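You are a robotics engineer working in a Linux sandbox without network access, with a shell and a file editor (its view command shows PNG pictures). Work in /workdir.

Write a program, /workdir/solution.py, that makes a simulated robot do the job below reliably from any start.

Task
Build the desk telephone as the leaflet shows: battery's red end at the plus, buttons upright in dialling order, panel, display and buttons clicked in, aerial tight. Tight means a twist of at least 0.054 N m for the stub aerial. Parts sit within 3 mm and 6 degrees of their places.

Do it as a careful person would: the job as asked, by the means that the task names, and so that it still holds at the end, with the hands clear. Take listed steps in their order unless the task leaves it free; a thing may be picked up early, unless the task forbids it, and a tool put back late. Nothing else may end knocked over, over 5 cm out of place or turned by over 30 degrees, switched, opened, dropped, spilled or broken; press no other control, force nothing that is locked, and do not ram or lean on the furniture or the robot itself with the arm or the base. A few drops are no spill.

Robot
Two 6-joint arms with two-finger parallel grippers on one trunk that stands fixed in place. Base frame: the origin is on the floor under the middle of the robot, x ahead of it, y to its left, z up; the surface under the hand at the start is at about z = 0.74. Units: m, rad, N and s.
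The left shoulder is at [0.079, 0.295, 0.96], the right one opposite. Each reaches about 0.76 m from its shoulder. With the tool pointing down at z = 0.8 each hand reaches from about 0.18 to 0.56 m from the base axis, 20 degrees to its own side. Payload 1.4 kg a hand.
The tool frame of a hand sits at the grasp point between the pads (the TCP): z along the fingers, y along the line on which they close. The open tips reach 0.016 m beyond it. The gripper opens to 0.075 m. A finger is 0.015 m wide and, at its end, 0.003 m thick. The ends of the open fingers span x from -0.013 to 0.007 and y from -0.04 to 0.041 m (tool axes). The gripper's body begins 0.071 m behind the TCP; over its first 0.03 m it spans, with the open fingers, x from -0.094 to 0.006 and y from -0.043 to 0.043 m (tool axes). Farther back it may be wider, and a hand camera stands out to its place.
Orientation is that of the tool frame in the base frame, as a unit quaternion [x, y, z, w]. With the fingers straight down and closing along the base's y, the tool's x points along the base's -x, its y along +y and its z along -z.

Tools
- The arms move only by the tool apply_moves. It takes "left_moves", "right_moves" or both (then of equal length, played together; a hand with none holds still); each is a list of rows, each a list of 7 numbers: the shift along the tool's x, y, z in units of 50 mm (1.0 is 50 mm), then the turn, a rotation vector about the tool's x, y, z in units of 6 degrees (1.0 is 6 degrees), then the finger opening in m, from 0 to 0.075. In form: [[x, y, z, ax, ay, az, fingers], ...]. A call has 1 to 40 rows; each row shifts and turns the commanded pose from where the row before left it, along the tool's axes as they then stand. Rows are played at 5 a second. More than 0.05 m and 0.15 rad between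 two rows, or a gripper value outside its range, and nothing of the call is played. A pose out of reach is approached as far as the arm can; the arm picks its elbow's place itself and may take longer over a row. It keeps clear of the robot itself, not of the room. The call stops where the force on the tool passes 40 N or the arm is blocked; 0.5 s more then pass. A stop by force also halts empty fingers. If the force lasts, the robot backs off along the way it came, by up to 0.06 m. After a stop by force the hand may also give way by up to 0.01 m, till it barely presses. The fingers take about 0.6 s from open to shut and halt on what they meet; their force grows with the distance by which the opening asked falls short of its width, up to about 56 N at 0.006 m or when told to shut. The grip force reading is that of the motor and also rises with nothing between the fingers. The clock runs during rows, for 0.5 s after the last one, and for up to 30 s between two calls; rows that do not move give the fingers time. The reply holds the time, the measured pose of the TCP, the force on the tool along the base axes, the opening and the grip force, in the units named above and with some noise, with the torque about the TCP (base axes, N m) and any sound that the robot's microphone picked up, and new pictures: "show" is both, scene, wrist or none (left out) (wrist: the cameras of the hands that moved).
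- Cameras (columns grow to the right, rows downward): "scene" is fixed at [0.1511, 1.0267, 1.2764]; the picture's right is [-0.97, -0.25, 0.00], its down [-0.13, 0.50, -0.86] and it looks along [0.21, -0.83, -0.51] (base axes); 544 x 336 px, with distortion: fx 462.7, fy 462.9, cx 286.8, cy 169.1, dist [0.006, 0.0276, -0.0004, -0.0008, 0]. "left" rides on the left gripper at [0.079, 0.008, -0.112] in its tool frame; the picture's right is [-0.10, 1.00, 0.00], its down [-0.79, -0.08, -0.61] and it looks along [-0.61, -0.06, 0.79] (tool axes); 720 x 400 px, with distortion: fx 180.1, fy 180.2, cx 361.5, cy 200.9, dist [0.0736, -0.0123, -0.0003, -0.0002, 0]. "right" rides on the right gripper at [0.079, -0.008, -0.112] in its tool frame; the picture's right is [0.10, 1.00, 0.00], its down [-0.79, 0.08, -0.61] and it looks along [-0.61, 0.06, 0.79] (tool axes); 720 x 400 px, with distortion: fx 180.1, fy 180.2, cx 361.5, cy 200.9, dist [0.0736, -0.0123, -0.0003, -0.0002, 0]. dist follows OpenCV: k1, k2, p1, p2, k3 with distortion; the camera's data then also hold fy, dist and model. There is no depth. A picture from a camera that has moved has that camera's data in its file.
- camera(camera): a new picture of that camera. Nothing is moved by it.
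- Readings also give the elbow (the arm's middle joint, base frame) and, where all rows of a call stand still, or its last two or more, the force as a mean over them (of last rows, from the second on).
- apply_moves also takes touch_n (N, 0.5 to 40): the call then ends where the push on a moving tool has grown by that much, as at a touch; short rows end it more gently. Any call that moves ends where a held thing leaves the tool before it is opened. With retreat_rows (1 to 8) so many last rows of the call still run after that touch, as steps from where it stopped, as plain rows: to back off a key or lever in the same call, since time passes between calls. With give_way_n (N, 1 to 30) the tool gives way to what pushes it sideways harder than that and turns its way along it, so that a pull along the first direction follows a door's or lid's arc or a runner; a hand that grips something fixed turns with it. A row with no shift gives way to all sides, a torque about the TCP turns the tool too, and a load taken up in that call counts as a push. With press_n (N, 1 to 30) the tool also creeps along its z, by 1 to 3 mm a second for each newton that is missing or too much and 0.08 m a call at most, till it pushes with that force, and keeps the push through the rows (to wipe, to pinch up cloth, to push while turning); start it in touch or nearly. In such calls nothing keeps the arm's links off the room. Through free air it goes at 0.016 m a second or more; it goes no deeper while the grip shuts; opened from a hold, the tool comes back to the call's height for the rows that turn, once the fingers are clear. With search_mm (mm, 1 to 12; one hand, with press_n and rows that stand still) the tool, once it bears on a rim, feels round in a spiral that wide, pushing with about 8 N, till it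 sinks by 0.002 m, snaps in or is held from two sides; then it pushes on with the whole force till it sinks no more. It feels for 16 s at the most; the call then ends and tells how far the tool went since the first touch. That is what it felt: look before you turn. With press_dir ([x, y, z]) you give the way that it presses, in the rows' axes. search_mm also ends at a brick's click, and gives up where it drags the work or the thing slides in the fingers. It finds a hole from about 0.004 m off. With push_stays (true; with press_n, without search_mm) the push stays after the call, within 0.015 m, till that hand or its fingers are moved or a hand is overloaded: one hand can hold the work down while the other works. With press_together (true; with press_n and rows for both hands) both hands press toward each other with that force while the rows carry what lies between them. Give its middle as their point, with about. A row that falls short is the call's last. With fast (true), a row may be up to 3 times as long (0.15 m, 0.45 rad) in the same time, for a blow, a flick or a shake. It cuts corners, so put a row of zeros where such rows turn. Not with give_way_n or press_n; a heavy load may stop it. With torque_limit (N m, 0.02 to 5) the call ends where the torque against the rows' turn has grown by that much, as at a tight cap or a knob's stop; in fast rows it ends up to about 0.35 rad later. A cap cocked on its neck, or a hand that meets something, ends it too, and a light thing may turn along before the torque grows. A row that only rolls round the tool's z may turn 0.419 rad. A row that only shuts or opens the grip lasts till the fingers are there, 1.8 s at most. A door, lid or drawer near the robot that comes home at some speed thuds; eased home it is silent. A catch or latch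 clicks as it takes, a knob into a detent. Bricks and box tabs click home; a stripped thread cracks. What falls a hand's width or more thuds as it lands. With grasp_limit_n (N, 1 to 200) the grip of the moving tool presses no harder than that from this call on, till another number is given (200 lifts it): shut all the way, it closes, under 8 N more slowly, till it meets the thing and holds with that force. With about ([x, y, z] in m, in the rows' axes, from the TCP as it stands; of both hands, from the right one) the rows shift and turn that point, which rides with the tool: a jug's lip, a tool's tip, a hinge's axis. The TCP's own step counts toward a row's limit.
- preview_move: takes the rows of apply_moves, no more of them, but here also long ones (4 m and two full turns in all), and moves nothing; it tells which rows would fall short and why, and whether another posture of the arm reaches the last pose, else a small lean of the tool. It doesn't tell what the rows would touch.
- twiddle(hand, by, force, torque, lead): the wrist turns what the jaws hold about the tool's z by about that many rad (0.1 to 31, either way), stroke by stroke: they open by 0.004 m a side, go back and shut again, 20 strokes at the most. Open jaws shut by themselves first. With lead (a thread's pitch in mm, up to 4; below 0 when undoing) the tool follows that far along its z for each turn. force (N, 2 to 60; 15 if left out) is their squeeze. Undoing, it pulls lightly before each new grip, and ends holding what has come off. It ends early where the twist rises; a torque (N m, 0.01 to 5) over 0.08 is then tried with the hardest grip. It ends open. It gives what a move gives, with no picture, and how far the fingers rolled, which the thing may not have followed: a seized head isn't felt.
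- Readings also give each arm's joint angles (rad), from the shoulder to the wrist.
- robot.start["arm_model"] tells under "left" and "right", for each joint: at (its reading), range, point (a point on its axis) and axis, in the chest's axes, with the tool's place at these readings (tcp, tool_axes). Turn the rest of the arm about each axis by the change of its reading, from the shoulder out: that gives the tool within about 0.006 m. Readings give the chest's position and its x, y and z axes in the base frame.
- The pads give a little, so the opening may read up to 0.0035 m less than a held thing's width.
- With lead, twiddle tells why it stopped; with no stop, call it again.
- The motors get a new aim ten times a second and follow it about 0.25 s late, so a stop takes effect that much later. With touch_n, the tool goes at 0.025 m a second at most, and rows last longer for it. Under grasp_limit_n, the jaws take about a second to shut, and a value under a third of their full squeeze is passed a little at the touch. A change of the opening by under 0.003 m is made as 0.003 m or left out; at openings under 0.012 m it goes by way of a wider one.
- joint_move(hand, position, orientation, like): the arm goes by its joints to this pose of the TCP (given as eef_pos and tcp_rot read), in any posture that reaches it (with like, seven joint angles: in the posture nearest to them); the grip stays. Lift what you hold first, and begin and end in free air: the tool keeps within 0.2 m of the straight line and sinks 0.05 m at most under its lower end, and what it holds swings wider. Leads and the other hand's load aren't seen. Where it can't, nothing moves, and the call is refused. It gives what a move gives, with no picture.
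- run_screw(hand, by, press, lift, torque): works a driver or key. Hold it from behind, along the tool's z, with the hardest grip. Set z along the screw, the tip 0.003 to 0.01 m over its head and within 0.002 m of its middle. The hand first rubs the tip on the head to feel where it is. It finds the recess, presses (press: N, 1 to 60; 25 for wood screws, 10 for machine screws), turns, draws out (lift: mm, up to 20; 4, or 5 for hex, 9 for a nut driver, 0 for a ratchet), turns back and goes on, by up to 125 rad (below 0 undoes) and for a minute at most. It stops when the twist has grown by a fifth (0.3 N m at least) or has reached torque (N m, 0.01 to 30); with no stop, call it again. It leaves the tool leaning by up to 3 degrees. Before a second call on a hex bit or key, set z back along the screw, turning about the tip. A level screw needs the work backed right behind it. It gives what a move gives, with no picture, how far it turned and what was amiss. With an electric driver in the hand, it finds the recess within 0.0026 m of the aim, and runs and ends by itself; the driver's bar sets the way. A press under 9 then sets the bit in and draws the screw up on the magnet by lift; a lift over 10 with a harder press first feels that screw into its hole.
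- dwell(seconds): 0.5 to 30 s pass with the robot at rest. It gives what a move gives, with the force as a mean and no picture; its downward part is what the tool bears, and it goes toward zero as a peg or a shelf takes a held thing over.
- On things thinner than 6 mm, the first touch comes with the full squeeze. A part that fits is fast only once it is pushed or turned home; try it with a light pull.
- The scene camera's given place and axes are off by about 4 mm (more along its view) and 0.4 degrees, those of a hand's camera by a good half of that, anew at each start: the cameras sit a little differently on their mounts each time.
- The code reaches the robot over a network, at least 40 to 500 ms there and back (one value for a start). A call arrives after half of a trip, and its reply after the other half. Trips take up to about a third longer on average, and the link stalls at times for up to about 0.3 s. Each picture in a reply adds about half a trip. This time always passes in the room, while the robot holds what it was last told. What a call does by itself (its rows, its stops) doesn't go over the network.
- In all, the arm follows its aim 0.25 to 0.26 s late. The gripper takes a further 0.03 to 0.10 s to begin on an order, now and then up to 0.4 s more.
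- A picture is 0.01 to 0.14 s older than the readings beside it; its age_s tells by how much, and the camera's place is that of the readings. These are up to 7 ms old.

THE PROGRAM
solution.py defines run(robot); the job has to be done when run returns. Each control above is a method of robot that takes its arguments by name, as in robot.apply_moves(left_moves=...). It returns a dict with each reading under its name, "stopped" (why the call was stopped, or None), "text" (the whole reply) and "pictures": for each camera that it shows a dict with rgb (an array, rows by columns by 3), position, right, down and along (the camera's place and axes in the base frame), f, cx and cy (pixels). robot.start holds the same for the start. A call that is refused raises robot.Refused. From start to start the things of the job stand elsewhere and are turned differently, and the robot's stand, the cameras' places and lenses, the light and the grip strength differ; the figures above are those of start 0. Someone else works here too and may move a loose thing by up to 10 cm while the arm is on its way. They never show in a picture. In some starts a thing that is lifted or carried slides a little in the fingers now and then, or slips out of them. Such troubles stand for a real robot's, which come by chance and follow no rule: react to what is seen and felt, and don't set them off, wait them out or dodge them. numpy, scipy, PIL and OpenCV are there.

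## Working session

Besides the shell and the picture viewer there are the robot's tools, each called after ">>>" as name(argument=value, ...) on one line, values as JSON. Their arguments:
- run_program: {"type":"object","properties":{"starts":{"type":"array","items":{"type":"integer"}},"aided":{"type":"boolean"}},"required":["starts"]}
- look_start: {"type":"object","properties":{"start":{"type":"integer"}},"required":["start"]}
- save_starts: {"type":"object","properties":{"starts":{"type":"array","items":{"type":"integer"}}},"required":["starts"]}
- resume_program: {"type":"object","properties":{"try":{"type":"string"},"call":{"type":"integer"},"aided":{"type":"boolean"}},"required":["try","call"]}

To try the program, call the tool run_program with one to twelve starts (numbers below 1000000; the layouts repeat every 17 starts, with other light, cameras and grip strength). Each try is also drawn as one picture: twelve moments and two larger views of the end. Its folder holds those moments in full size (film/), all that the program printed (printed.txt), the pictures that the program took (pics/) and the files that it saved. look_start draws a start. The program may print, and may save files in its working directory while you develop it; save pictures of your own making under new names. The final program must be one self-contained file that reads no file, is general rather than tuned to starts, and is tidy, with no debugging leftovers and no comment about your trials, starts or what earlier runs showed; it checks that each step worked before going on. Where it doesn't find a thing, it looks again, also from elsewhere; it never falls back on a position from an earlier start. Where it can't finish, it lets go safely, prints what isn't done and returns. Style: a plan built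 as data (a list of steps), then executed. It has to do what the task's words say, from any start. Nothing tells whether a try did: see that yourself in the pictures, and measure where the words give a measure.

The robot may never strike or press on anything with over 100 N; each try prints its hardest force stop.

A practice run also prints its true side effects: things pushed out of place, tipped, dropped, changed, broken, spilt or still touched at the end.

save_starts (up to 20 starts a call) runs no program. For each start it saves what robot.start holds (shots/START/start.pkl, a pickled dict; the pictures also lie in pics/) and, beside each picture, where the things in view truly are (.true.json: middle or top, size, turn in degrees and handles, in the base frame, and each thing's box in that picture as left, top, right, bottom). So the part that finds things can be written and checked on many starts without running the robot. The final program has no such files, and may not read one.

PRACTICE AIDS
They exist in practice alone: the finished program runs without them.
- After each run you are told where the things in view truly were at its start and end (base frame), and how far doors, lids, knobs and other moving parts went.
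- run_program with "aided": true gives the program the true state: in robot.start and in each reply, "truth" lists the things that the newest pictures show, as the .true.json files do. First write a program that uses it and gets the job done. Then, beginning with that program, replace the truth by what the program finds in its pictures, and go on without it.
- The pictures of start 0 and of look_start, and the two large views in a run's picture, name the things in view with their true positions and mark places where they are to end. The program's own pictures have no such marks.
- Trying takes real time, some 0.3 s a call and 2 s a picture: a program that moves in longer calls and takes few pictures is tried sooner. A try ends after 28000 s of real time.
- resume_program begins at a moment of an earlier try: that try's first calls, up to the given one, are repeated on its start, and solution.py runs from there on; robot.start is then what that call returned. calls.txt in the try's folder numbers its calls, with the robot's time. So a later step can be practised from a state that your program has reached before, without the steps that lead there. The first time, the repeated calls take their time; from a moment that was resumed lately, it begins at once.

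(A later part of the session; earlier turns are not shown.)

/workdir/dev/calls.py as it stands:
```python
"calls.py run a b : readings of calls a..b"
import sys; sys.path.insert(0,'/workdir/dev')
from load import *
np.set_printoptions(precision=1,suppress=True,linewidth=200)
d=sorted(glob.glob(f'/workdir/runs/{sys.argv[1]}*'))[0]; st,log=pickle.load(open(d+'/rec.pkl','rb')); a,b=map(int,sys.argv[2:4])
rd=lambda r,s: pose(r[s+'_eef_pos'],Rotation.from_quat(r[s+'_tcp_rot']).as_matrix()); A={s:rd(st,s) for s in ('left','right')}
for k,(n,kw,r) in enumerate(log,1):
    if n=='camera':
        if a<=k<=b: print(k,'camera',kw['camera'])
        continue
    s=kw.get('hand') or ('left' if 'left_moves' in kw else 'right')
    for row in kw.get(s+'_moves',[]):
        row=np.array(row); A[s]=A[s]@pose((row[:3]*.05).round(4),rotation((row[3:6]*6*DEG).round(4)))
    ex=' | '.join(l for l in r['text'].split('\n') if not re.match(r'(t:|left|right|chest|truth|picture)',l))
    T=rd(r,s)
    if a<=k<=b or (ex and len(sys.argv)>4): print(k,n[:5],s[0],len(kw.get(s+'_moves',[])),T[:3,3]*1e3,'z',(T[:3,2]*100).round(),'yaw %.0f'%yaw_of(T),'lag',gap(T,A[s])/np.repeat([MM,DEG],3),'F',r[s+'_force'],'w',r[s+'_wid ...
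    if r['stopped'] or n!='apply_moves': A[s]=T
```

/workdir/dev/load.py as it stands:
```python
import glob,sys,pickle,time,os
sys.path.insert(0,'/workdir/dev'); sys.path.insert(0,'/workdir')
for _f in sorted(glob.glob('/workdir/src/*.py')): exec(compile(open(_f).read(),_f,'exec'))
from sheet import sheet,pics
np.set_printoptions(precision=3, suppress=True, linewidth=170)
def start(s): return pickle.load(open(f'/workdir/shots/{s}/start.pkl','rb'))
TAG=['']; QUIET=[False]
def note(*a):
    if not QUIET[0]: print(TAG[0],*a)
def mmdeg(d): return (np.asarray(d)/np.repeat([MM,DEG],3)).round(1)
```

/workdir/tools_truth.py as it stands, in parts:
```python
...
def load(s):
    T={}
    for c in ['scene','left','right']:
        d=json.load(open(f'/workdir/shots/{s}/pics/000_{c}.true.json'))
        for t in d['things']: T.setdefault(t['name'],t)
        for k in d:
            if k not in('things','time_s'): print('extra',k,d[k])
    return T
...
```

>>> run_program(starts=[51,54,57,59])

```text
start 51: the program ran to its end; ended at 166 s after 72 calls; force stops 0; side effects: none; picture: runs/019_start51/film.png
truly, at the start (base frame, m): telephone base middle [0.381, 0.135, 0.758], turned -94.0 degrees; phone cell pack middle [0.211, 0.363, 0.752], turned -109.0 degrees; round loudspeaker middle [0.425, 0.558, 0.753], turned -55.0 degrees; main circuit board middle [0.498, -0.075, 0.759], turned -90.0 degrees; cordless handset middle [0.365, 0.448, 0.764], turned -90.0 degrees; keypad panel middle [0.365, 0.33, 0.758], turned -90.0 degrees; display unit middle [0.509, -0.261, 0.755], turned -55.0 degrees; number one button middle [0.273, -0.199, 0.753], turned -132.0 degrees; number two button middle [0.344, -0.098, 0.753], turned 53.0 degrees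; number three button middle [0.231, -0.085, 0.753], turned -68.0 degrees; number four button middle [0.364, -0.175, 0.753], turned 78.0 degrees; number five button middle [0.31, -0.082, 0.754], turned -97.0 degrees; number six button middle [0.414, -0.03, 0.754], turned -82.0 degrees; call button middle [0.324, 0.002, 0.753], turned 57.0 degrees; number seven button middle [0.38, -0.123, 0.753], turned 91.0 degrees; number eight button middle [0.232, 0.058, 0.753], turned 148.0 degrees
truly, at the end (base frame, m): telephone base middle [0.381, 0.135, 0.758], turned -94.0 degrees; phone cell pack middle [0.211, 0.363, 0.752], turned -109.0 degrees; round loudspeaker middle [0.335, 0.081, 0.758], turned -150.0 degrees; main circuit board middle [0.498, -0.075, 0.759], turned -90.0 degrees; cordless handset middle [0.365, 0.448, 0.764], turned -90.0 degrees; keypad panel middle [0.365, 0.33, 0.758], turned -90.0 degrees; display unit middle [0.509, -0.261, 0.755], turned -55.0 degrees; number one button middle [0.273, -0.199, 0.753], turned -132.0 degrees; number two button middle [0.344, -0.098, 0.753], turned 53.0 degrees; number three button middle [0.231, -0.085, 0.753], turned -68.0 degrees; number four button middle [0.364, -0.175, 0.753], turned 78.0 degrees; number five button middle [0.31, -0.082, 0.754], turned -97.0 degrees; number six button middle [0.414, -0.03, 0.754], turned -82.0 degrees; call button middle [0.324, 0.002, 0.753], turned 57.0 degrees; number seven button middle [0.38, -0.123, 0.753], turned 91.0 degrees; number eight button middle [0.232, 0.058, 0.753], turned 148.0 degrees
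Trouble on the way to fit the battery: the left hand came down on something.
Trouble on the way to fit the battery: no hand can get at the battery.
Trouble on the way to fit the battery: no hand can get at the battery.
Trouble on the way to fit the battery: no hand can get at the battery.
Trouble on the way to fit the battery: no hand can get at the battery.
Trouble on the way to fit the battery: no hand can get at the battery.
Not done: fit the battery; fit the board; fit the panel; fit the display; fit button call; fit button 1; fit button 2; fit button 3; fit button 4; fit button 5; fit button 6; fit button 7; fit button 8; fit button 9; fit button *; fit button 0; fit button #; screw on the aerial; lay the handset in its cradle; take the hands clear
calls 72 cpu 71

start 54: the program ran to its end; ended at 1763 s after 988 calls; force stops 0; side effects: none; picture: runs/019_start54/film.png
truly, at the start (base frame, m): telephone base middle [0.507, 0.075, 0.758], turned 158.0 degrees; phone cell pack middle [0.521, 0.404, 0.752], turned -23.0 degrees; round loudspeaker middle [0.44, 0.477, 0.753], turned -159.0 degrees; main circuit board middle [0.648, -0.125, 0.759], turned -90.0 degrees; cordless handset middle [0.619, 0.472, 0.764], turned -19.0 degrees; keypad panel middle [0.515, 0.28, 0.758], turned -90.0 degrees; display unit middle [0.659, -0.239, 0.755], turned -96.0 degrees; number one button middle [0.428, -0.218, 0.753], turned -85.0 degrees; number two button middle [0.531, -0.124, 0.753], turned 75.0 degrees; number three button middle [0.408, -0.132, 0.754], turned -91.0 degrees; number four button middle [0.542, -0.23, 0.753], turned -115.0 degrees; number five button middle [0.46, -0.132, 0.754], turned -97.0 degrees; number six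 button middle [0.586, -0.082, 0.753], turned 174.0 degrees; call button middle [0.46, -0.08, 0.754], turned -87.0 degrees; number seven button middle [0.512, -0.184, 0.754], turned -96.0 degrees; number eight button middle [0.343, -0.003, 0.75], turned 164.0 degrees
truly, at the end (base frame, m): telephone base middle [0.454, 0.107, 0.758], turned 179.0 degrees; cordless handset middle [0.52, 0.105, 0.78], turned 179.0 degrees; keypad panel middle [0.425, 0.108, 0.778], turned 179.0 degrees; display unit middle [0.437, 0.047, 0.79], turned 179.0 degrees; number one button middle [0.474, 0.092, 0.781], turned 178.0 degrees; number two button middle [0.442, 0.093, 0.781], turned 179.0 degrees; number three button middle [0.411, 0.094, 0.782], turned 179.0 degrees; number four button middle [0.475, 0.119, 0.781], turned 179.0 degrees; number five button middle [0.443, 0.12, 0.782], turned 179.0 degrees; number six button middle [0.411, 0.121, 0.781], turned 179.0 degrees; call button middle [0.379, 0.095, 0.782], turned 179.0 degrees; number seven button middle [0.476, 0.146, 0.781], turned 179.0 degrees; number eight button middle [0.444, 0.147, 0.781], turned 180.0 degrees; number nine button middle [0.412, 0.148, 0.781], turned 178.0 degrees; star button middle [0.476, 0.173, 0.781], turned 179.0 degrees; number zero button middle [0.444, 0.174, 0.781], turned 179.0 degrees
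Looking for the display.
Trouble on the way to lay the handset in its cradle: the fingers missed the handset.
Trouble on the way to lay the handset in its cradle: the left arm can't get there.
Trouble on the way to lay the handset in its cradle: the left arm can't get there.
The telephone is built.
calls 988 cpu 216

start 57: the program ran to its end; ended at 1112 s after 620 calls; force stops 0; side effects: none; picture: runs/019_start57/film.png
truly, at the start (base frame, m): telephone base middle [0.365, 0.08, 0.758], turned -90.0 degrees; phone cell pack middle [0.465, 0.479, 0.752], turned 137.0 degrees; round loudspeaker middle [0.211, 0.512, 0.753], turned -23.0 degrees; main circuit board middle [0.498, -0.125, 0.759], turned -90.0 degrees; cordless handset middle [0.334, 0.402, 0.764], turned 92.0 degrees; keypad panel middle [0.365, 0.28, 0.758], turned -90.0 degrees; display unit middle [0.479, -0.312, 0.755], turned 9.0 degrees; number one button middle [0.258, -0.236, 0.754], turned -94.0 degrees; number two button middle [0.362, -0.132, 0.754], turned -86.0 degrees; number three button middle [0.258, -0.132, 0.754], turned -91.0 degrees; number four button middle [0.362, -0.236, 0.754], turned -89.0 degrees; number five button middle [0.31, -0.132, 0.754], turned -97.0 degrees; number six button middle [0.43, -0.088, 0.753], turned 103.0 degrees; call button middle [0.28, -0.039, 0.753], turned 12.0 degrees; number seven button middle [0.362, -0.184, 0.754], turned -96.0 degrees; number eight button middle [0.202, -0.107, 0.752], turned -43.0 degrees
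truly, at the end (base frame, m): telephone base middle [0.366, 0.08, 0.758], turned -90.0 degrees; cordless handset middle [0.334, 0.402, 0.764], turned 91.0 degrees; keypad panel middle [0.366, 0.051, 0.778], turned -90.0 degrees; display unit middle [0.426, 0.065, 0.79], turned -90.0 degrees; number one button middle [0.38, 0.102, 0.782], turned -90.0 degrees; number two button middle [0.38, 0.069, 0.781], turned -90.0 degrees; number three button middle [0.38, 0.037, 0.781], turned -89.0 degrees; number four button middle [0.352, 0.101, 0.781], turned -90.0 degrees; number five button middle [0.353, 0.069, 0.781], turned -90.0 degrees; number six button middle [0.353, 0.037, 0.781], turned -89.0 degrees; call button middle [0.38, 0.005, 0.781], turned -89.0 degrees; number seven button middle [0.325, 0.101, 0.781], turned -89.0 degrees; number eight button middle [0.202, -0.107, 0.752], turned -43.0 degrees; star button middle [0.33, -0.07, 0.753], turned 86.0 degrees; stub aerial middle [0.399, -0.319, 0.754], turned -176.0 degrees; blue work mat middle [0.38, 0.08, 0.747], turned -90.0 degrees
Trouble on the way to fit the speaker: the left arm can't get there.
Trouble on the way to fit button 3: the button 3 does not go in.
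Trouble on the way to fit button 4: the button 4 does not go in.
Trouble on the way to fit button 8: the right hand came down on something.
Trouble on the way to fit button 8: no hand can get at the button 8.
Trouble on the way to fit button 8: no hand can get at the button 8.
Trouble on the way to fit button 8: no hand can get at the button 8.
Trouble on the way to fit button 8: no hand can get at the button 8.
Trouble on the way to fit button 8: no hand can get at the button 8.
Not done: fit button 8; fit button 9; fit button *; fit button 0; fit button #; screw on the aerial; lay the handset in its cradle; take the hands clear
calls 620 cpu 171

start 59: the program ran to its end; ended at 248 s after 132 calls; force stops 0; side effects: dp speaker is still touched; picture: runs/019_start59/film.png
truly, at the start (base frame, m): telephone base middle [0.44, -0.032, 0.758], turned -176.0 degrees; phone cell pack middle [0.395, 0.295, 0.752], turned -51.0 degrees; round loudspeaker middle [0.495, 0.417, 0.751], turned 0.0 degrees; main circuit board middle [0.648, -0.225, 0.759], turned -90.0 degrees; cordless handset middle [0.515, 0.298, 0.764], turned -90.0 degrees; keypad panel middle [0.515, 0.18, 0.758], turned -90.0 degrees; display unit middle [0.625, -0.35, 0.755], turned -75.0 degrees; number one button middle [0.408, -0.336, 0.754], turned -94.0 degrees; number two button middle [0.512, -0.232, 0.754], turned -86.0 degrees; number three button middle [0.424, -0.22, 0.753], turned -33.0 degrees; number four button middle [0.546, -0.328, 0.753], turned 2.0 degrees; number five button middle [0.46, -0.232, 0.754], turned -97.0 degrees; number six button middle [0.589, -0.149, 0.753], turned -163.0 degrees; call button middle [0.46, -0.18, 0.754], turned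 -87.0 degrees; number seven button middle [0.5, -0.28, 0.753], turned 111.0 degrees; number eight button middle [0.362, -0.177, 0.753], turned -82.0 degrees
truly, at the end (base frame, m): telephone base middle [0.436, -0.037, 0.758], turned -90.0 degrees; phone cell pack middle [0.395, 0.295, 0.752], turned -51.0 degrees; round loudspeaker middle [0.505, 0.374, 0.774], turned -15.0 degrees; main circuit board middle [0.648, -0.225, 0.759], turned -90.0 degrees; cordless handset middle [0.515, 0.298, 0.764], turned -90.0 degrees; keypad panel middle [0.515, 0.18, 0.758], turned -90.0 degrees; display unit middle [0.625, -0.35, 0.755], turned -75.0 degrees; number one button middle [0.408, -0.336, 0.754], turned -94.0 degrees; number two button middle [0.512, -0.232, 0.754], turned -86.0 degrees; number three button middle [0.424, -0.22, 0.753], turned -34.0 degrees; number four button middle [0.546, -0.328, 0.753], turned 2.0 degrees; number five button middle [0.46, -0.232, 0.754], turned -97.0 degrees; number six button middle [0.589, -0.149, 0.753], turned -163.0 degrees; call button middle [0.46, -0.18, 0.754], turned -87.0 degrees; number seven button middle [0.5, -0.28, 0.753], turned 111.0 degrees; number eight button middle [0.362, -0.177, 0.753], turned -82.0 degrees
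Trouble on the way to fit the speaker: the left arm can't get there.
Trouble on the way to fit the speaker: the left arm can't get there.
Trouble on the way to fit the speaker: the left arm can't get there.
Trouble on the way to fit the speaker: the left arm can't get there.
Trouble on the way to fit the speaker: the left arm can't get there.
Trouble on the way to fit the speaker: the left arm can't get there.
Not done: fit the speaker; fit the battery; fit the board; fit the panel; fit the display; fit button call; fit button 1; fit button 2; fit button 3; fit button 4; fit button 5; fit button 6; fit button 7; fit button 8; fit button 9; fit button *; fit button 0; fit button #; screw on the aerial; lay the handset in its cradle; take the hands clear
calls 132 cpu 60
```

View /workdir/runs/019_start54/film.png

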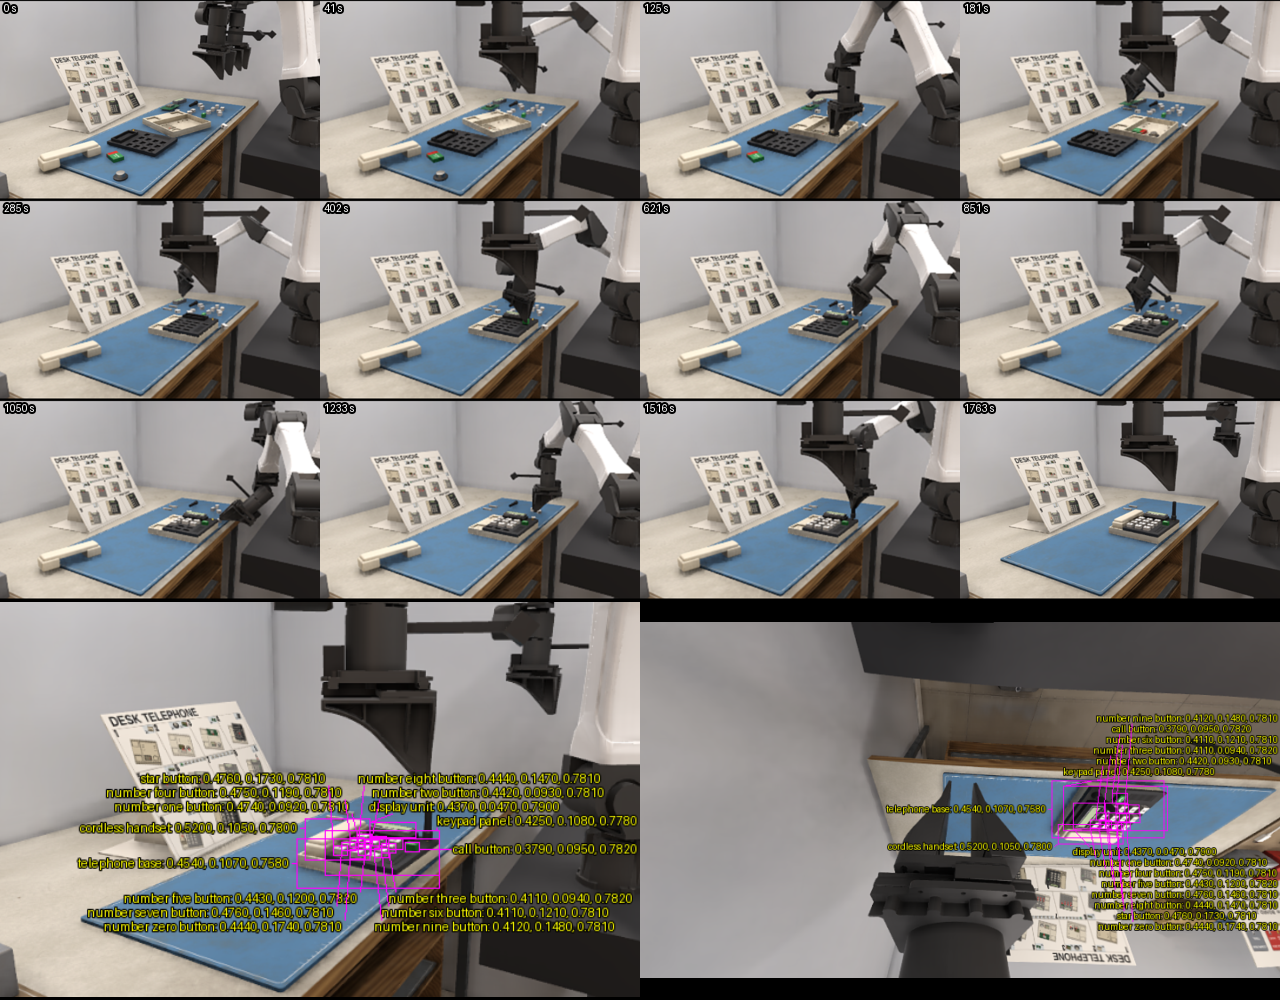

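```bash
cd /workdir; grep -v "seen mat\|  press" runs/019_start54/notes.txt | awk '/hop aerial/{f=1} f' | cut -c1-420; grep -c . runs/019_start54/notes.txt; grep "done\|turn" runs/019_start54/notes.txt | cut -c1-120
```

```text
#838 hop aerial 4.47 11 [0 0]
#841  take aerial right lean 17 sup 0.87 [-0.2  1.1  0.7  0.1 -0.  -0.1]
#845    grip [ 0.8 -0.4  1.   0.2 -0.2 -0.3] w 12.5 sup 0.84 [ 0.2 -0.1 -0.  -0.1 -0.1  0.2] sz 0.34
#848       held 0.87 -> 0.88 [ 0.1 -0.1 -0.5 -0.1 -1.   0.1]
#850    put z 0.7 1.45 tilt 93
#853    lies 0.86 [-0.1 -0.6  0.2 -0.  -0.1  0. ]
#853 hop aerial 2.27 9 [0 0]
#855  take aerial right lean 37 sup 0.83 [ 0.1  0.7 -0.   0.   0.1  0.1]
#859    grip [0.7 0.7 0.3 0.1 0.1 0.4] w 12.2 sup 0.81 [ 0.3  0.3 -0.1 -0.1  0.   0.2] sz 0.38
#862       held 0.87 -> 0.88 [-0.1 -0.1  0.3  0.  -0.3  0. ]
#864    put z -0.3 1.43 tilt 0
#867    lies 0.87 [-0.1 -0.3 -0.  -0.1  0.1  2.9]
#867 hop aerial 0.00 None [0 0]
#869  take aerial right lean 1 sup 0.76 [-0.2 -0.1 -0.1 -0.3 -0.5  2. ]
#873    grip [-0.2  0.2 -0.2 -0.  -0.1  0.3] w 12.2 sup 0.67 [ 0.1  0.2  0.1 -0.2 -0.2 -0. ] sz 0.28
#876       held 0.64 -> 0.64 [-0.1 -0.   0.2 -0.  -0.  -0. ]
#876     sight off [-1.9  3.8 25.8  0.3 -0.2 -0.5] push -0.3
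#878       held 0.55 -> 0.55 [-0.2 -0.1  0.1  0.  -0.2 -0. ]
#878     sight off [-0.9 -2.7 13.3 -0.5  0.5  0. ] push 1.11
#882     settled in 4 [ 0.3 -0.4  0.9 -0.2  0.   0.4]
#883     kin [ 0.2 -1.8  6.1 -0.5 -0.2  0.3] 
#884       held 0.50 -> 0.50 [-0.1 -0.   0.2  0.  -0.  -0. ]
#884       wide 0.50 [-0.1 -0.   0.2  0.  -0.  -0. ]
#884     sight off [-1.6 -1.3  6.9 -0.5 -0.2  0.4] push 8.39
#887       held 0.62 -> 0.62 [-0.2 -0.   0.1  0.  -0.2 -0. ]
#887     sight off [-4.1 -2.4 15.3 -0.6  0.4  0.4] push 0.42
#889     settled in 2 [ 0.4 -0.2 -1.  -0.2 -0.1 -0.1]
#890     kin [ 0.1 -2.1  5.5 -0.5 -0.2 -0.3] 
#891       held 0.51 -> 0.51 [-0.1 -0.   0.2 -0.   0.  -0. ]
#891     sight off [-1.3 -1.8  6.8 -0.4 -0.3 -0.3] push 9.36
#894       held 0.65 -> 0.65 [-0.1 -0.1  0.2  0.1 -0.  -0. ]
#894     sight off [-4.1 -2.6 16.8 -0.4  0.4 -0.3] push 0.46
#899     settled in 5 [ 0.4  0.4  1.1 -0.4  0.3 -0.2]
#900     kin [-0.9 -2.5  5.6 -0.9  0.2 -0.1] 
#901       held 0.51 -> 0.51 [-0.1 -0.1  0.2  0.1 -0.  -0. ]
#901     sight off [-2.2 -1.9  6.9 -0.8  0.2 -0.2] push 8.01
#904       held 0.61 -> 0.62 [-0.2 -0.1  0.1  0.  -0.2 -0. ]
#904     sight off [-3.7 -3.  14.5 -0.9  0.4 -0.2] push 0.25
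#906     settled in 2 [ 0.3 -0.  -0.4 -0.   0.  -0.2]
#907     kin [ 0.2  0.3  2.2  0.1 -0.  -0.2] 
#908       held 0.52 -> 0.52 [-0.4  0.   0.1 -0.  -0.5 -0. ]
#908     sight off [-0.2  0.6  3.   0.2  0.   0.2] push 1.15
#911   twiddle the arm has no room for the strokes fingers rolled: 3.648 | strokes: 5 | stopped: the arm has no room for the strokes {'stopped': 'the arm has no room for the strokes', 't': 1568.2, 'fingers rolled': 3.648, 'strokes': 5} [ -4.2   2.   -3.5   5.4   4.2 148.1] lag0 [ 0.1  1.7 -1.1  0.8 -0.1  0.1] w 0.0125 [-0.02, 0.02, 0.02] [0.9, 0.8, 1.1]
#913   twiddle the arm has no room for the strokes fingers rolled: 0.052 | strokes: 3 | stopped: the arm has no room for the strokes {'stopped': 'the arm has no room for the strokes', 't': 1593.3, 'fingers rolled': 0.052, 'strokes': 3} [-2.3  4.3 -2.5  1.   1.9 11.2] lag0 [ 0.1  1.7 -1.1  0.8 -0.1  0.1] w 0.0127 [-0.02, -0.06, 0.04] [3.9, 4.1, -0.9]
#915   twiddle the arm has no room for the strokes fingers rolled: 0.052 | strokes: 3 | stopped: the arm has no room for the strokes {'stopped': 'the arm has no room for the strokes', 't': 1617.5, 'fingers rolled': 0.052, 'strokes': 3} [-1.7  3.7 -1.  -0.4  0.2 -6.4] lag0 [ 0.1  1.7 -1.1  0.8 -0.1  0.1] w 0.013 [0.16, -0.12, 0.07] [4.2, 3.8, 0.3]
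#917   twiddle the arm has no room for the strokes fingers rolled: 0.052 | strokes: 3 | stopped: the arm has no room for the strokes {'stopped': 'the arm has no room for the strokes', 't': 1642.5, 'fingers rolled': 0.052, 'strokes': 3} [ 1.  -0.5 -1.6  0.6  0.  -4.4] lag0 [ 0.1  1.7 -1.1  0.8 -0.1  0.1] w 0.013 [0.11, -0.03, 0.04] [-2.1, -2.4, 0.0]
#919   twiddle the arm has no room for the strokes fingers rolled: 0.052 | strokes: 3 | stopped: the arm has no room for the strokes {'stopped': 'the arm has no room for the strokes', 't': 1666.7, 'fingers rolled': 0.052, 'strokes': 3} [ 1.3 -1.8 -2.8 -0.   0.7 -0.6] lag0 [ 0.1  1.7 -1.1  0.8 -0.1  0.1] w 0.0133 [-0.02, -0.1, 0.0] [2.8, 3.0, -0.2]
#923    done aerial seated 0.51 free 0.64 [-0.3 -1.1 -0.  -0.2  0.4 -0.2] 
#923 hop handset 1.69 None [0 0]
#926  take handset left lean 29 sup 0.68 [-0.4 -0.3 -0.2 -0.  -0.2  0.3]
#929 TROUBLE lay the handset in its cradle the fingers missed the handset
#933  check handset 0.82 [ 0.91  0.44 -0.03]
#933 hop handset 1.18 None [0 0]
#935  take handset left lean 29 sup 0.64 [ 0.3 -1.1  0.1 -0.2  0.  -0.2]
#939    grip [ 0.9  0.6  0.5  0.  -0.3  0. ] w 37.4 sup 0.57 [ 0.9 -0.   0.8  0.1 -0.3 -0. ] sz 0.46
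#940 TROUBLE lay the handset in its cradle the left arm can't get there
#943       held 0.65 -> 0.72 [ 0.6  0.  -0.9  0.2 -1.  -0. ]
#945    put z -1.7 3.85 tilt 2
#948    lies 0.67 [ 1.2  0.8  0.  -0.1 -0.  -0.1]
#948 hop handset 0.16 None [0 0]
#950  take handset left lean 10 sup 0.77 [-0.4 -1.2 -0.2  0.1  0.1 -0.1]
#954    grip [-0.7  0.5  0.3 -0.2 -0.4  0.2] w 37.4 sup 0.78 [ 0.1 -0.2  0.1  0.2  0.1  0.2] sz 0.30
#955 TROUBLE lay the handset in its cradle the left arm can't get there
#958       held 0.70 -> 0.71 [ 0.   0.   0.4  0.2  0.2 -0.1]
#960    put z -0.9 0.33 tilt 0
#963    lies 0.75 [-0.3 -1.1 -0.2 -0.  -0.   0. ]
#963 hop handset 0.10 None [0 0]
#965  take handset left lean 10 sup 0.77 [-0.1 -0.3  0.  -0.  -0.  -0.1]
#969    grip [ 0.3 -0.4 -1.  -0.   0.1 -0. ] w 37.4 sup 0.74 [-0.  -0.1  0.   0.2  0.1 -0.1] sz 0.28
#972       held 0.57 -> 0.56 [ 0.1  0.  -2.6  0.1  0.2 -0.3]
#972     sight off [-3.4 -2.4 26.4  0.4 -0.1 -0.6] push 0.4
#974       held 0.50 -> 0.54 [ 0.5 -0.   0.   0.1  1.4 -0. ]
#974       wide 0.54 [ 0.5 -0.   0.   0.1  1.4 -0. ]
#974     sight off [ 0.8 -1.2 13.9  0.3 -0.5 -0.2] push 0.33
#976     settled in 2 [ 0.4  0.4 -0.4  0.3 -0.4 -0.1]
#977     kin [ 0.6  0.8  2.8  0.2 -0.4 -0.1] 
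#978       held 0.51 -> 0.58 [-0.3  0.1  0.8 -0.  -0.6 -0.1]
#978     sight off [ 0.6  0.1  3.   0.3 -0.4 -0.1] push 0.16
#983       held 0.48 -> 0.56 [-0.4  0.1  1.2 -0.  -0.7  0. ]
#983     sight off [ 0.8 -0.5  0.6  0.  -0.3 -0. ] push -1.9
#986    done handset seated 0.49 free 0.66 [ 0.5  0.  -0.9  1.5  0.   0.1] 
849
#65    done speaker seated 0.43 free 0.67 [ 1.4  1.3  1.4 -0.4 -2.3  0.3] 
#86    done battery seated 0.61 free 0.85 [ 0.6  0.3 -0.5  0.7 -0.  -0.7] 
#127    done board seated 0.81 free 0.86 [ 0.2  0.1 -0.   1.1 -0.1  0. ] 
#154    done panel seated 0.30 free 0.73 [ 0.4 -1.   1.2  0.   0.2  0.1] 
#163    turn -45 -41.82012980749229 0.0307 0.032
#215    done display seated 0.77 free 0.91 [-0.5 -0.5  0.8 -0.6  0.6 -0.2] snap
#300    done button call seated 0.60 free 0.73 [ 0.2  0.5  0.5 -0.6 -0.8 -0. ] 
#336    done button 1 seated 0.74 free 0.96 [ 0.1  0.9  0.8 -1.2  0.6 -0.5] snap
#395    done button 2 seated 0.81 free 0.98 [-0.1  0.5  0.2 -0.6  0.5 -0.3] snap
#417    done button 3 seated 0.76 free 0.96 [ 0.7  0.3  0.2 -0.4 -0.8  0.8] snappop
#459    done button 4 seated 0.79 free 0.96 [-0.   0.8  0.9 -1.2  0.8  0. ] snap
#503    done button 5 seated 0.66 free 0.96 [ 1.2 -0.5  0.2 -0.5 -1.7 -0.1] 
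#562    done button 6 seated 0.79 free 0.98 [ 0.1  0.3  0.1 -1.1 -0.1  0.6] snap
#602    done button 7 seated 0.86 free 0.94 [ 0.1 -0.1  0.3  1.4 -0.1  0.6] snap
#652    done button 8 seated 0.82 free 0.97 [ 0.   0.7  0.8 -0.6  0.6  0.2] snap
#690    done button 9 seated 0.81 free 0.97 [ 0.   0.5  0.3 -0.4  0.3 -0.8] snap
#743    done button * seated 0.87 free 0.97 [ 0.   0.3  0.7 -1.3  0.2  0.1] snap
#785    done button 0 seated 0.83 free 0.95 [ 0.1 -0.1  0.8  2.1  0.1  0.5] snap
#838    done button # seated 0.85 free 0.98 [ 0.2  0.3  0.6 -1.3  0.2 -0.4] snap
#923    done aerial seated 0.51 free 0.64 [-0.3 -1.1 -0.  -0.2  0.4 -0.2] 
#986    done handset seated 0.49 free 0.66 [ 0.5  0.  -0.9  1.5  0.   0.1] 
```

```bash
cd /workdir; cat > dev/n.sh <<'E'
#!/bin/bash
# n.sh run a b [all]
awk -v a=$2 -v b=$3 '{n=substr($1,2)+0} n>=a&&n<=b' /workdir/runs/$1*/notes.txt | { if [ -z "$4" ]; then grep -v "seen mat"; else cat; fi; } | sed 's/np.float64//g; s/  */ /g' | cut -c1-${W:-200}
E
chmod +x dev/n.sh; dev/n.sh 019_start54 135 154; dev/n.sh 019_start54 285 300;  dev/n.sh 019_start54 405 417; dev/n.sh 019_start54 490 503; cd dev; python calls.py 019_start54 412 416 | cut -c1-250
```

```text
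#135 grip [ 1.3 -0.2 0.5 0.1 -0.4 -0.1] w 2.6 sup 0.75 [ 0.1 -0.1 0.1 0.1 0. -0.2] sz 0.37
#138 held 0.67 -> 0.75 [-0.1 0.2 0.3 0.5 -0. 0.2]
#138 sight off [-3.2 0.6 16.2 0.6 0.8 0.5] push -4.1
#140 held 0.66 -> 0.75 [-0.1 0.2 0.3 0.5 -0. 0.2]
#140 sight off [-0.3 -1.4 12.6 -0. -0.1 -0.2] push -0.82
#142 settled in 2 [ 0.3 -0.3 -0.1 -0.2 -0.5 -0.3]
#143 kin [-0.4 0.5 -0.8 -0.1 -0.4 -0.1] 
#144 held 0.71 -> 0.75 [-0.1 0.1 -0.1 0.2 0.1 0.1]
#144 sight off [ 0.1 -0.3 0.2 -0.2 -0.3 -0.2] push 3.73
#145 press 4.0 [-0.67, -0.25, 10.14] [408.5 55.3 796.9] 
#146 press 8.0 [-2.0, 1.21, 15.64] [408.6 55.5 795.8] 
#147 press 11.5 [-1.36, 1.92, 22.58] [408. 55.1 795. ] 
#148 press 13.0 [-3.52, 2.86, 24.39] [408. 55.1 794.7] 
#149 press 14.5 [-3.27, 2.84, 26.47] [407.9 54.6 794.5] 
#151 held 0.32 -> 0.74 [-0.2 0.2 -1.9 -0.2 1.5 0.2]
#151 sight off [ 0.6 -0.5 0.5 0.7 -0.5 -0.1] push 2.9
#154 done panel seated 0.30 free 0.73 [ 0.4 -1. 1.2 0. 0.2 0.1] 
#286 settled in 2 [ 0.4 -0. 0.2 0. 0.1 -0.4]
#287 kin [ 0.7 -0. 1.9 0.1 -0.1 -0.5] 
#288 held 0.54 -> 0.71 [ 0.9 -0. 0.8 0. 2.9 -0. ]
#288 sight off [-0.1 0.2 1.8 0.1 2.6 -0.5] push 2.62
#289 press 4.0 [-0.64, -0.97, 5.49] [387.3 96.8 795. ] 
#290 press 8.0 [2.34, 2.49, 12.52] [387.2 96.2 794.5] 
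#291 press 12.0 [-3.43, -4.66, 14.55] [387. 96.5 793.3] 
#292 press 15.8 [0.14, -0.42, 20.39] [386.5 96.6 792.6] 
#293 press 17.7 [-0.67, -2.01, 21.92] [386.3 96.6 792.3] 
#294 press 19.2 [0.42, -0.33, 23.32] [386.5 96.1 791.9] 
#295 press 20.7 [-0.95, -1.95, 25.39] [386.2 96. 791.7] 
#297 held 0.69 -> 0.69 [0.1 0. 0. 0. 0.6 0. ]
#297 sight off [ 0.3 0.6 1.1 0.5 2.8 -0.5] push 0.5
#300 done button call seated 0.60 free 0.73 [ 0.2 0.5 0.5 -0.6 -0.8 -0. ] 
#300 hop button 1 2.67 15 [48. 36.]
#406 held 0.87 -> 0.90 [ 0.2 0. -0. 0. 1.1 -0. ]
#406 sight off [-4. 1.1 25.9 0.1 0.7 1.1] push 1.6
#408 held 0.71 -> 0.77 [-0.4 0. -0.3 0. -0.8 -0. ]
#408 sight off [-0.1 0.9 12.7 0.2 0. 0. ] push 1.25
#409 settled in 1 [ 0.2 -0.2 -0.6 0.1 0.1 -0.1]
#410 kin [ 0.9 0. 2.4 0.1 -0.2 -0.1] 
#411 held 0.73 -> 0.81 [ 0.5 0. -0.1 0. 1.6 -0. ]
#411 sight off [ 1. -0.1 2.5 0.1 -0.2 -0.1] push 1.85
#412 press 4.0 [-0.17, 0.64, 5.06] [417.2 96.6 796.2] 
#413 press 8.0 [0.85, 1.94, 11.58] [417. 96.5 795.3] heard: snap
#417 done button 3 seated 0.76 free 0.96 [ 0.7 0.3 0.2 -0.4 -0.8 0.8] snappop
#417 hop button 4 2.85 15 [24. 12.]
#490 kin [ 0.3 -0.9 1.6 -0.1 0.3 -0.2] 
#491 held 0.50 -> 0.76 [ 0.1 -0. 1.2 -0. -2.1 0. ]
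#491 sight off [-0.1 -0. 1.3 -0.1 -1.8 -0. ] push 4.07
#492 press 4.0 [-1.75, -1.22, 7.44] [449.4 122.8 795.1] 
#493 press 8.0 [-3.4, -1.27, 12.22] [449.5 122.5 793.8] 
#494 press 12.0 [-5.16, -2.88, 15.21] [449.5 122.6 793.1] 
#495 press 15.6 [-5.82, -1.22, 20.33] [449.5 122.3 792.2] 
#496 press 17.5 [-7.02, -1.45, 22.78] [449.5 122.2 791.7] 
#497 press 19.0 [-7.69, -2.21, 24.25] [449.5 122.2 791.5] 
#498 press 20.5 [-8.06, -2.46, 25.29] [449.5 122.2 791.2] 
#500 held 0.76 -> 0.76 [-0. -0. 0.1 0. -0.1 0. ]
#500 sight off [ 0.2 0.1 1.4 -0.6 -2.5 0.2] push 2.0
#503 done button 5 seated 0.66 free 0.96 [ 1.2 -0.5 0.2 -0.5 -1.7 -0.1] 
412 apply r 4 [409.5  87.4 795.9] z [ 33.  -3. -94.] yaw -179 lag [-1.6  0.1  4.   0.2  0.3  0.6] F [-0.3, 0.5, 6.2] w 0.013 
413 apply r 4 [409.3  87.3 795.1] z [ 33.  -3. -94.] yaw -179 lag [-1.7  0.   7.2  0.1  0.4  0.5] F [0.8, 2.8, 12.0] w 0.013 heard: snap
414 apply r 2 [409.9  88.1 797.5] z [ 33.  -3. -94.] yaw -179 lag [-1.3  1.   0.6  0.3  0.3  0.5] F [-2.4, -1.5, 2.1] w 0.013 heard: pop
415 apply r 3 [410.6  89.3 798.3] z [ 34.  -3. -94.] yaw -179 lag [-0.6  2.2  1.4  0.3  0.1  0.5] F [-3.7, -5.1, 0.2] w 0.02 
416 apply r 1 [411.8  91.1 825.7] z [ 34.  -2. -94.] yaw -179 lag [ 1.2  2.2 -2.8  0.4 -0.3  0.2] F [1.9, 1.7, -1.6] w 0.02 
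```

```bash
cd /workdir; python - <<'E'
import pickle,re
for r in ('54','57'):
    st,log=pickle.load(open(f'runs/019_start{r}/rec.pkl','rb'))
    print(r,[(k,x.get('heard')) for k,(n,kw,x) in enumerate(log,1) if x.get('heard')])
st,log=pickle.load(open(f'runs/019_start54/rec.pkl','rb'))
print(log[909][2]['right_joint angles']); print(log[910][2]['text']); 
for k in (912,914,916,918): print(log[k][2]['right_joint angles'])
E
```

```text
54 [(211, 'snap'), (332, 'snap'), (391, 'snap'), (413, 'snap'), (414, 'pop'), (455, 'snap'), (558, 'snap'), (598, 'snap'), (648, 'snap'), (686, 'snap'), (739, 'snap'), (781, 'snap'), (834, 'snap')]
57 [(160, 'snap'), (267, 'snap'), (293, 'snap'), (294, 'pop'), (318, 'snap'), (402, 'snap'), (506, 'snap'), (528, 'snap'), (583, 'snap'), (608, 'snap')]
[0.897, 0.885, 0.0, 1.141, 1.157, 1.569, -1.471]
t: 1568.2
left_eef_pos: [0.2334, 0.4359, 1.0033]
left_tcp_rot: [-0.258, 0.965, -0.012, -0.042]
left_force: [0.3, 0.6, -1.1]
left_wrist_torque: [0.02, 0.01, 0.01]
left_width: 0.026
left_grip_force: 0.1
left_joint angles: [-0.637, 0.049, 0.0, 1.703, 1.478, 1.58, -0.113]
left_elbow: [0.0861, 0.319, 1.2241]
right_eef_pos: [0.3748, 0.0314, 0.8299]
right_tcp_rot: [0.616, 0.787, -0.021, -0.01]
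right_force: [0.9, 0.8, 1.1]
right_wrist_torque: [-0.02, 0.02, 0.02]
right_width: 0.0125
right_grip_force: 22.5
right_joint angles: [0.721, 0.78, 0.0, 1.34, 1.066, 1.56, 2.049]
right_elbow: [0.215, -0.164, 1.1471]
chest position: [0.0, 0.0001, 0.9599]
chest axes: [[1.0, 0.0, 0.0], [0.0, 1.0, 0.0], [0.0, 0.0, 1.0]]
fingers rolled: 3.648
strokes: 5
stopped: the arm has no room for the strokes
[0.716, 0.84, 0.0, 1.251, 1.112, 1.536, 1.847]
[0.726, 0.829, 0.0, 1.276, 1.101, 1.529, 1.97]
[0.723, 0.813, 0.0, 1.312, 1.073, 1.518, 2.044]
[0.716, 0.822, 0.0, 1.309, 1.077, 1.51, 2.046]
```

```bash
cd /workdir; dev/n.sh 019_start51 56 75; cd dev; python calls.py 019_start51 61 72 | cut -c1-220; cd ..; grep -n "TROUBLE" runs/019_start57/notes.txt | head -5 | cut -c1-100
```

```text
#56 kin [ 0.1 -0.5 -0.6 -0.3 0.2 0.4] 
#57 held 0.41 -> 0.60 [-0.4 0.4 -1.4 -0.1 -2.8 0. ]
#57 sight off [ 0.7 -0.8 0.8 -2.9 0. 0.2] push 4.24
#59 held 0.58 -> 0.61 [ 0.2 0.2 -0.5 -0.1 -0.4 -0. ]
#59 sight off [ 0.7 -0.8 0.7 -2.9 0. 0.2] push 4.7
#62 done speaker seated 0.47 free 0.76 [ 0.5 2.6 4.3 -0.3 1.4 0.4] 
#62 hop battery 2.12 17 [0 0]
#64 take battery left lean 29 sup 0.74 [-0.4 -1.2 -4.4 -2.1 2.6 -0.6]
#66 TROUBLE fit the battery the left hand came down on something
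#68 TROUBLE fit the battery no hand can get at the battery
#70 TROUBLE fit the battery no hand can get at the battery
#72 TROUBLE fit the battery no hand can get at the battery
#72 TROUBLE fit the battery no hand can get at the battery
#72 TROUBLE fit the battery no hand can get at the battery
61 apply l 1 [332.5  65.3 800.3] z [   3.   -5. -100.] yaw 85 lag [ 3.1 -2.7 -2.4 -0.7 -0.6 -0.1] F [0.3, -0.2, -2.3] w 0.0271 
62 camera left
63 apply l 18 [211.1 363.7 790.9] z [-42.  14. -90.] yaw 159 lag [-1.3 -1.3  1.6 -0.8  0.  -0.2] F [-0.2, 0.7, 1.9] w 0.0581 
64 camera left
65 apply l 3 [212.8 364.4 763.9] z [-47.  13. -87.] yaw 158 lag [-2.2 -1.4  1.5  0.2  0.4  0.3] F [-1.0, 0.3, 2.4] w 0.0581 
66 apply l 8 [213. 366. 759.] z [-48.  14. -87.] yaw 158 lag [-2.8  0.2  6.6  0.4  0.9  0.2] F [0.3, -3.6, 17.4] w 0.0578 
67 apply l 3 [211.7 364.2 761. ] z [-49.  13. -86.] yaw 157 lag [-4.1 -1.6  8.6 -0.4  1.8 -0.1] F [0.3, -7.6, 19.6] w 0.065 
68 apply l 2 [214.3 363.9 797.2] z [-47.  13. -87.] yaw 157 lag [ 2.5  0.  -4.3  0.  -1.2  0.1] F [0.7, -0.4, -1.3] w 0.0657 
69 apply l 3 [212.3 364.2 799.9] z [-48.  12. -87.] yaw 157 lag [ 0.5  0.3 -1.6 -0.2 -0.4  0.2] F [-2.2, 0.1, 0.4] w 0.0737 
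70 apply l 1 [216.  364.1 834.8] z [-46.  13. -88.] yaw 157 lag [ 3.8  0.2 -5.5  0.2 -1.2 -0.1] F [-0.6, 0.3, -2.4] w 0.0737 
71 apply l 3 [212.2 363.7 838.4] z [-48.  12. -87.] yaw 157 lag [ 0.  -0.2 -1.9  0.  -0.2 -0. ] F [-0.2, 0.0, -2.7] w 0.0737 
72 apply l 1 [217.3 363.6 872.8] z [-46.  13. -88.] yaw 157 lag [ 5.3  0.3 -6.   0.2 -1.3 -0.1] F [-0.4, -0.7, -2.7] w 0.0737 
56:#38 TROUBLE fit the speaker the left arm can't get there
363:#376 TROUBLE fit button 3 the button 3 does not go in
455:#478 TROUBLE fit button 4 the button 4 does not go in
567:#616 TROUBLE fit button 8 the right hand came down on something
569:#618 TROUBLE fit button 8 no hand can get at the button 8
```

```bash
cd /workdir; dev/n.sh 019_start57 325 402 | grep -v held; dev/n.sh 019_start57 610 622; cd dev;  python calls.py 019_start57 612 620 | cut -c1-220
```

```text
#328 grip [ 0.7 0.9 0.4 0.3 -0.2 0.1] w 13.0 sup 0.63 [ 0.5 -0.1 0. 0. 0. -0.1] sz 0.42
#331 sight off [ 0.9 -1.5 25.7 -0. -0.2 0. ] push 0.5
#333 sight off [-0.9 0.8 13.6 3.4 -0.2 0.1] push 1.23
#335 settled in 2 [-0.5 0.2 -1. 0.5 0.2 0.1]
#336 kin [-0.3 0. 6.9 0.1 -0.2 -0.1] 
#337 sight off [-2.3 1.4 7.9 0.4 -0.3 -0.1] push 9.09
#340 sight off [-3.9 0.9 16.3 0. -0. 0. ] push 0.43
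#346 settled in 6 [-1.9 -2.2 -2.2 -0.2 0.2 0.1]
#347 kin [-2. -3. 6.7 -0.1 -0. -0.1] 
#348 sight off [-3.2 -2.5 7.9 0. -0. -0.1] push 9.95
#351 sight off [-1.6 -0.4 17.7 -0.1 0.1 -0.1] push 1.12
#356 settled in 5 [-0.6 0.1 0.8 0.2 -0.1 -0. ]
#357 kin [ 1.1 0.7 4.9 0.3 -0.4 -0. ] 
#358 sight off [ 0.3 0.6 5.2 0.2 -0.6 -0. ] push 1.74
#361 sight off [-4.2 -1.2 16. -0.5 0.1 0.2] push 0.0
#366 settled in 5 [ 0.5 -0.1 1. 0.4 -0.3 0.1]
#367 kin [ 1.2 0.2 5.2 0.6 -0.6 0.1] 
#368 sight off [-0.1 0.9 5.9 0.6 -0.7 -0. ] push 6.46
#371 sight off [-2.6 -1.5 16.4 0.1 -0.1 -0. ] push 0.14
#373 settled in 2 [ 0.6 -0.1 -0.4 -0.1 0.1 0. ]
#374 kin [ 1.1 0.4 4.9 -0.1 -0.2 0. ] 
#375 sight off [ 0.1 0.7 5.8 0.1 -0.3 -0. ] push 3.44
#376 TROUBLE fit button 3 the button 3 does not go in
#381 put z -0.1 2.46 tilt 3
#384 lies 0.84 [ 0.2 -1.1 -0. -0.9 -0.7 -0.1]
#384 hop button 3 0.02 None [18. 18.]
#387 take button 3 left lean 1 sup 0.92 [-0.5 -0.1 -0.1 -0.3 2.8 -0.4]
#391 grip [-0.6 -0.8 0.8 0.2 -0.7 -0.5] w 18.9 sup 0.76 [-0.3 0. 0. -0. -0.2 0. ] sz 0.30
#394 sight off [-3.2 -1.8 26.6 -0.6 -0.1 -1.2] push 1.8
#396 sight off [-1.3 0.7 11.4 0.1 0.3 0.1] push 0.87
#399 settled in 3 [0.6 0.1 0.8 0.1 0.3 0. ]
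#400 kin [-0. 0.2 1.5 0.1 0.5 0.1] 
#401 sight off [ 1.7 -0.2 1.3 0.2 -2.9 0.2] push 1.29
#402 press 4.0 [0.22, -0.26, 5.32] [377. 38.1 796.5] heard: snap
#612 done button 7 seated 0.70 free 0.97 [-0.4 -0.1 1. -0. -2.8 0.6] snap
#612 study button 8 [129. 0.] 1 no view
#612 hop button 8 4.88 195 [129. 0.]
#614 take button 8 right lean 32 sup 0.85 [-0. -0.2 -0.1 1.2 -1.4 -1.9]
#616 TROUBLE fit button 8 the right hand came down on something
#618 study button 8 [129. 0.] 1 no view
#618 TROUBLE fit button 8 no hand can get at the button 8
#620 study button 8 [129. 0.] 1 no view
#620 TROUBLE fit button 8 no hand can get at the button 8
#620 study button 8 [129. 0.] 1 no view
#620 TROUBLE fit button 8 no hand can get at the button 8
#620 study button 8 [129. 0.] 1 no view
#620 TROUBLE fit button 8 no hand can get at the button 8
#620 study button 8 [129. 0.] 1 no view
#620 TROUBLE fit button 8 no hand can get at the button 8
612 camera right
613 apply r 12 [ 208.5 -116.   801.6] z [-31.  45. -83.] yaw 149 lag [ 0.4 -1.3  0.9 -0.5 -0.2  0.6] F [0.6, 0.7, 0.5] w 0.029 
614 camera right
615 apply r 3 [ 206.2 -115.   778.9] z [-28.  49. -83.] yaw 148 lag [-0.5 -1.   1.6 -0.6 -0.1  0.6] F [0.2, 0.5, 1.3] w 0.029 
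616 apply r 8 [ 205.4 -115.7  770.2] z [-28.  50. -82.] yaw 147 lag [-2.2 -1.1  4.2 -0.3  0.9 -0.2] F [-1.8, -2.2, 12.4] w 0.0288 
617 apply r 3 [ 206.9 -114.8  770.9] z [-28.  50. -82.] yaw 147 lag [-0.7 -0.2  4.9 -0.1  1.  -0.3] F [1.4, -3.7, 17.3] w 0.0365 
618 apply r 1 [ 212.6 -112.3  809. ] z [-26.  51. -82.] yaw 148 lag [ 5.3  2.7 -2.1  0.5 -2.   0.3] F [0.2, -1.0, -0.4] w 0.0367 
619 apply r 3 [ 207.4 -114.1  812.2] z [-28.  50. -82.] yaw 147 lag [ 0.1  0.9  1.1 -0.1 -0.1  0.3] F [-2.3, -0.6, 0.1] w 0.0447 
620 apply r 1 [ 212.8 -112.8  849.5] z [-26.  51. -82.] yaw 147 lag [ 5.1  1.2 -3.   0.4 -1.3 -0.1] F [-0.3, -0.1, -1.3] w 0.0447 
```

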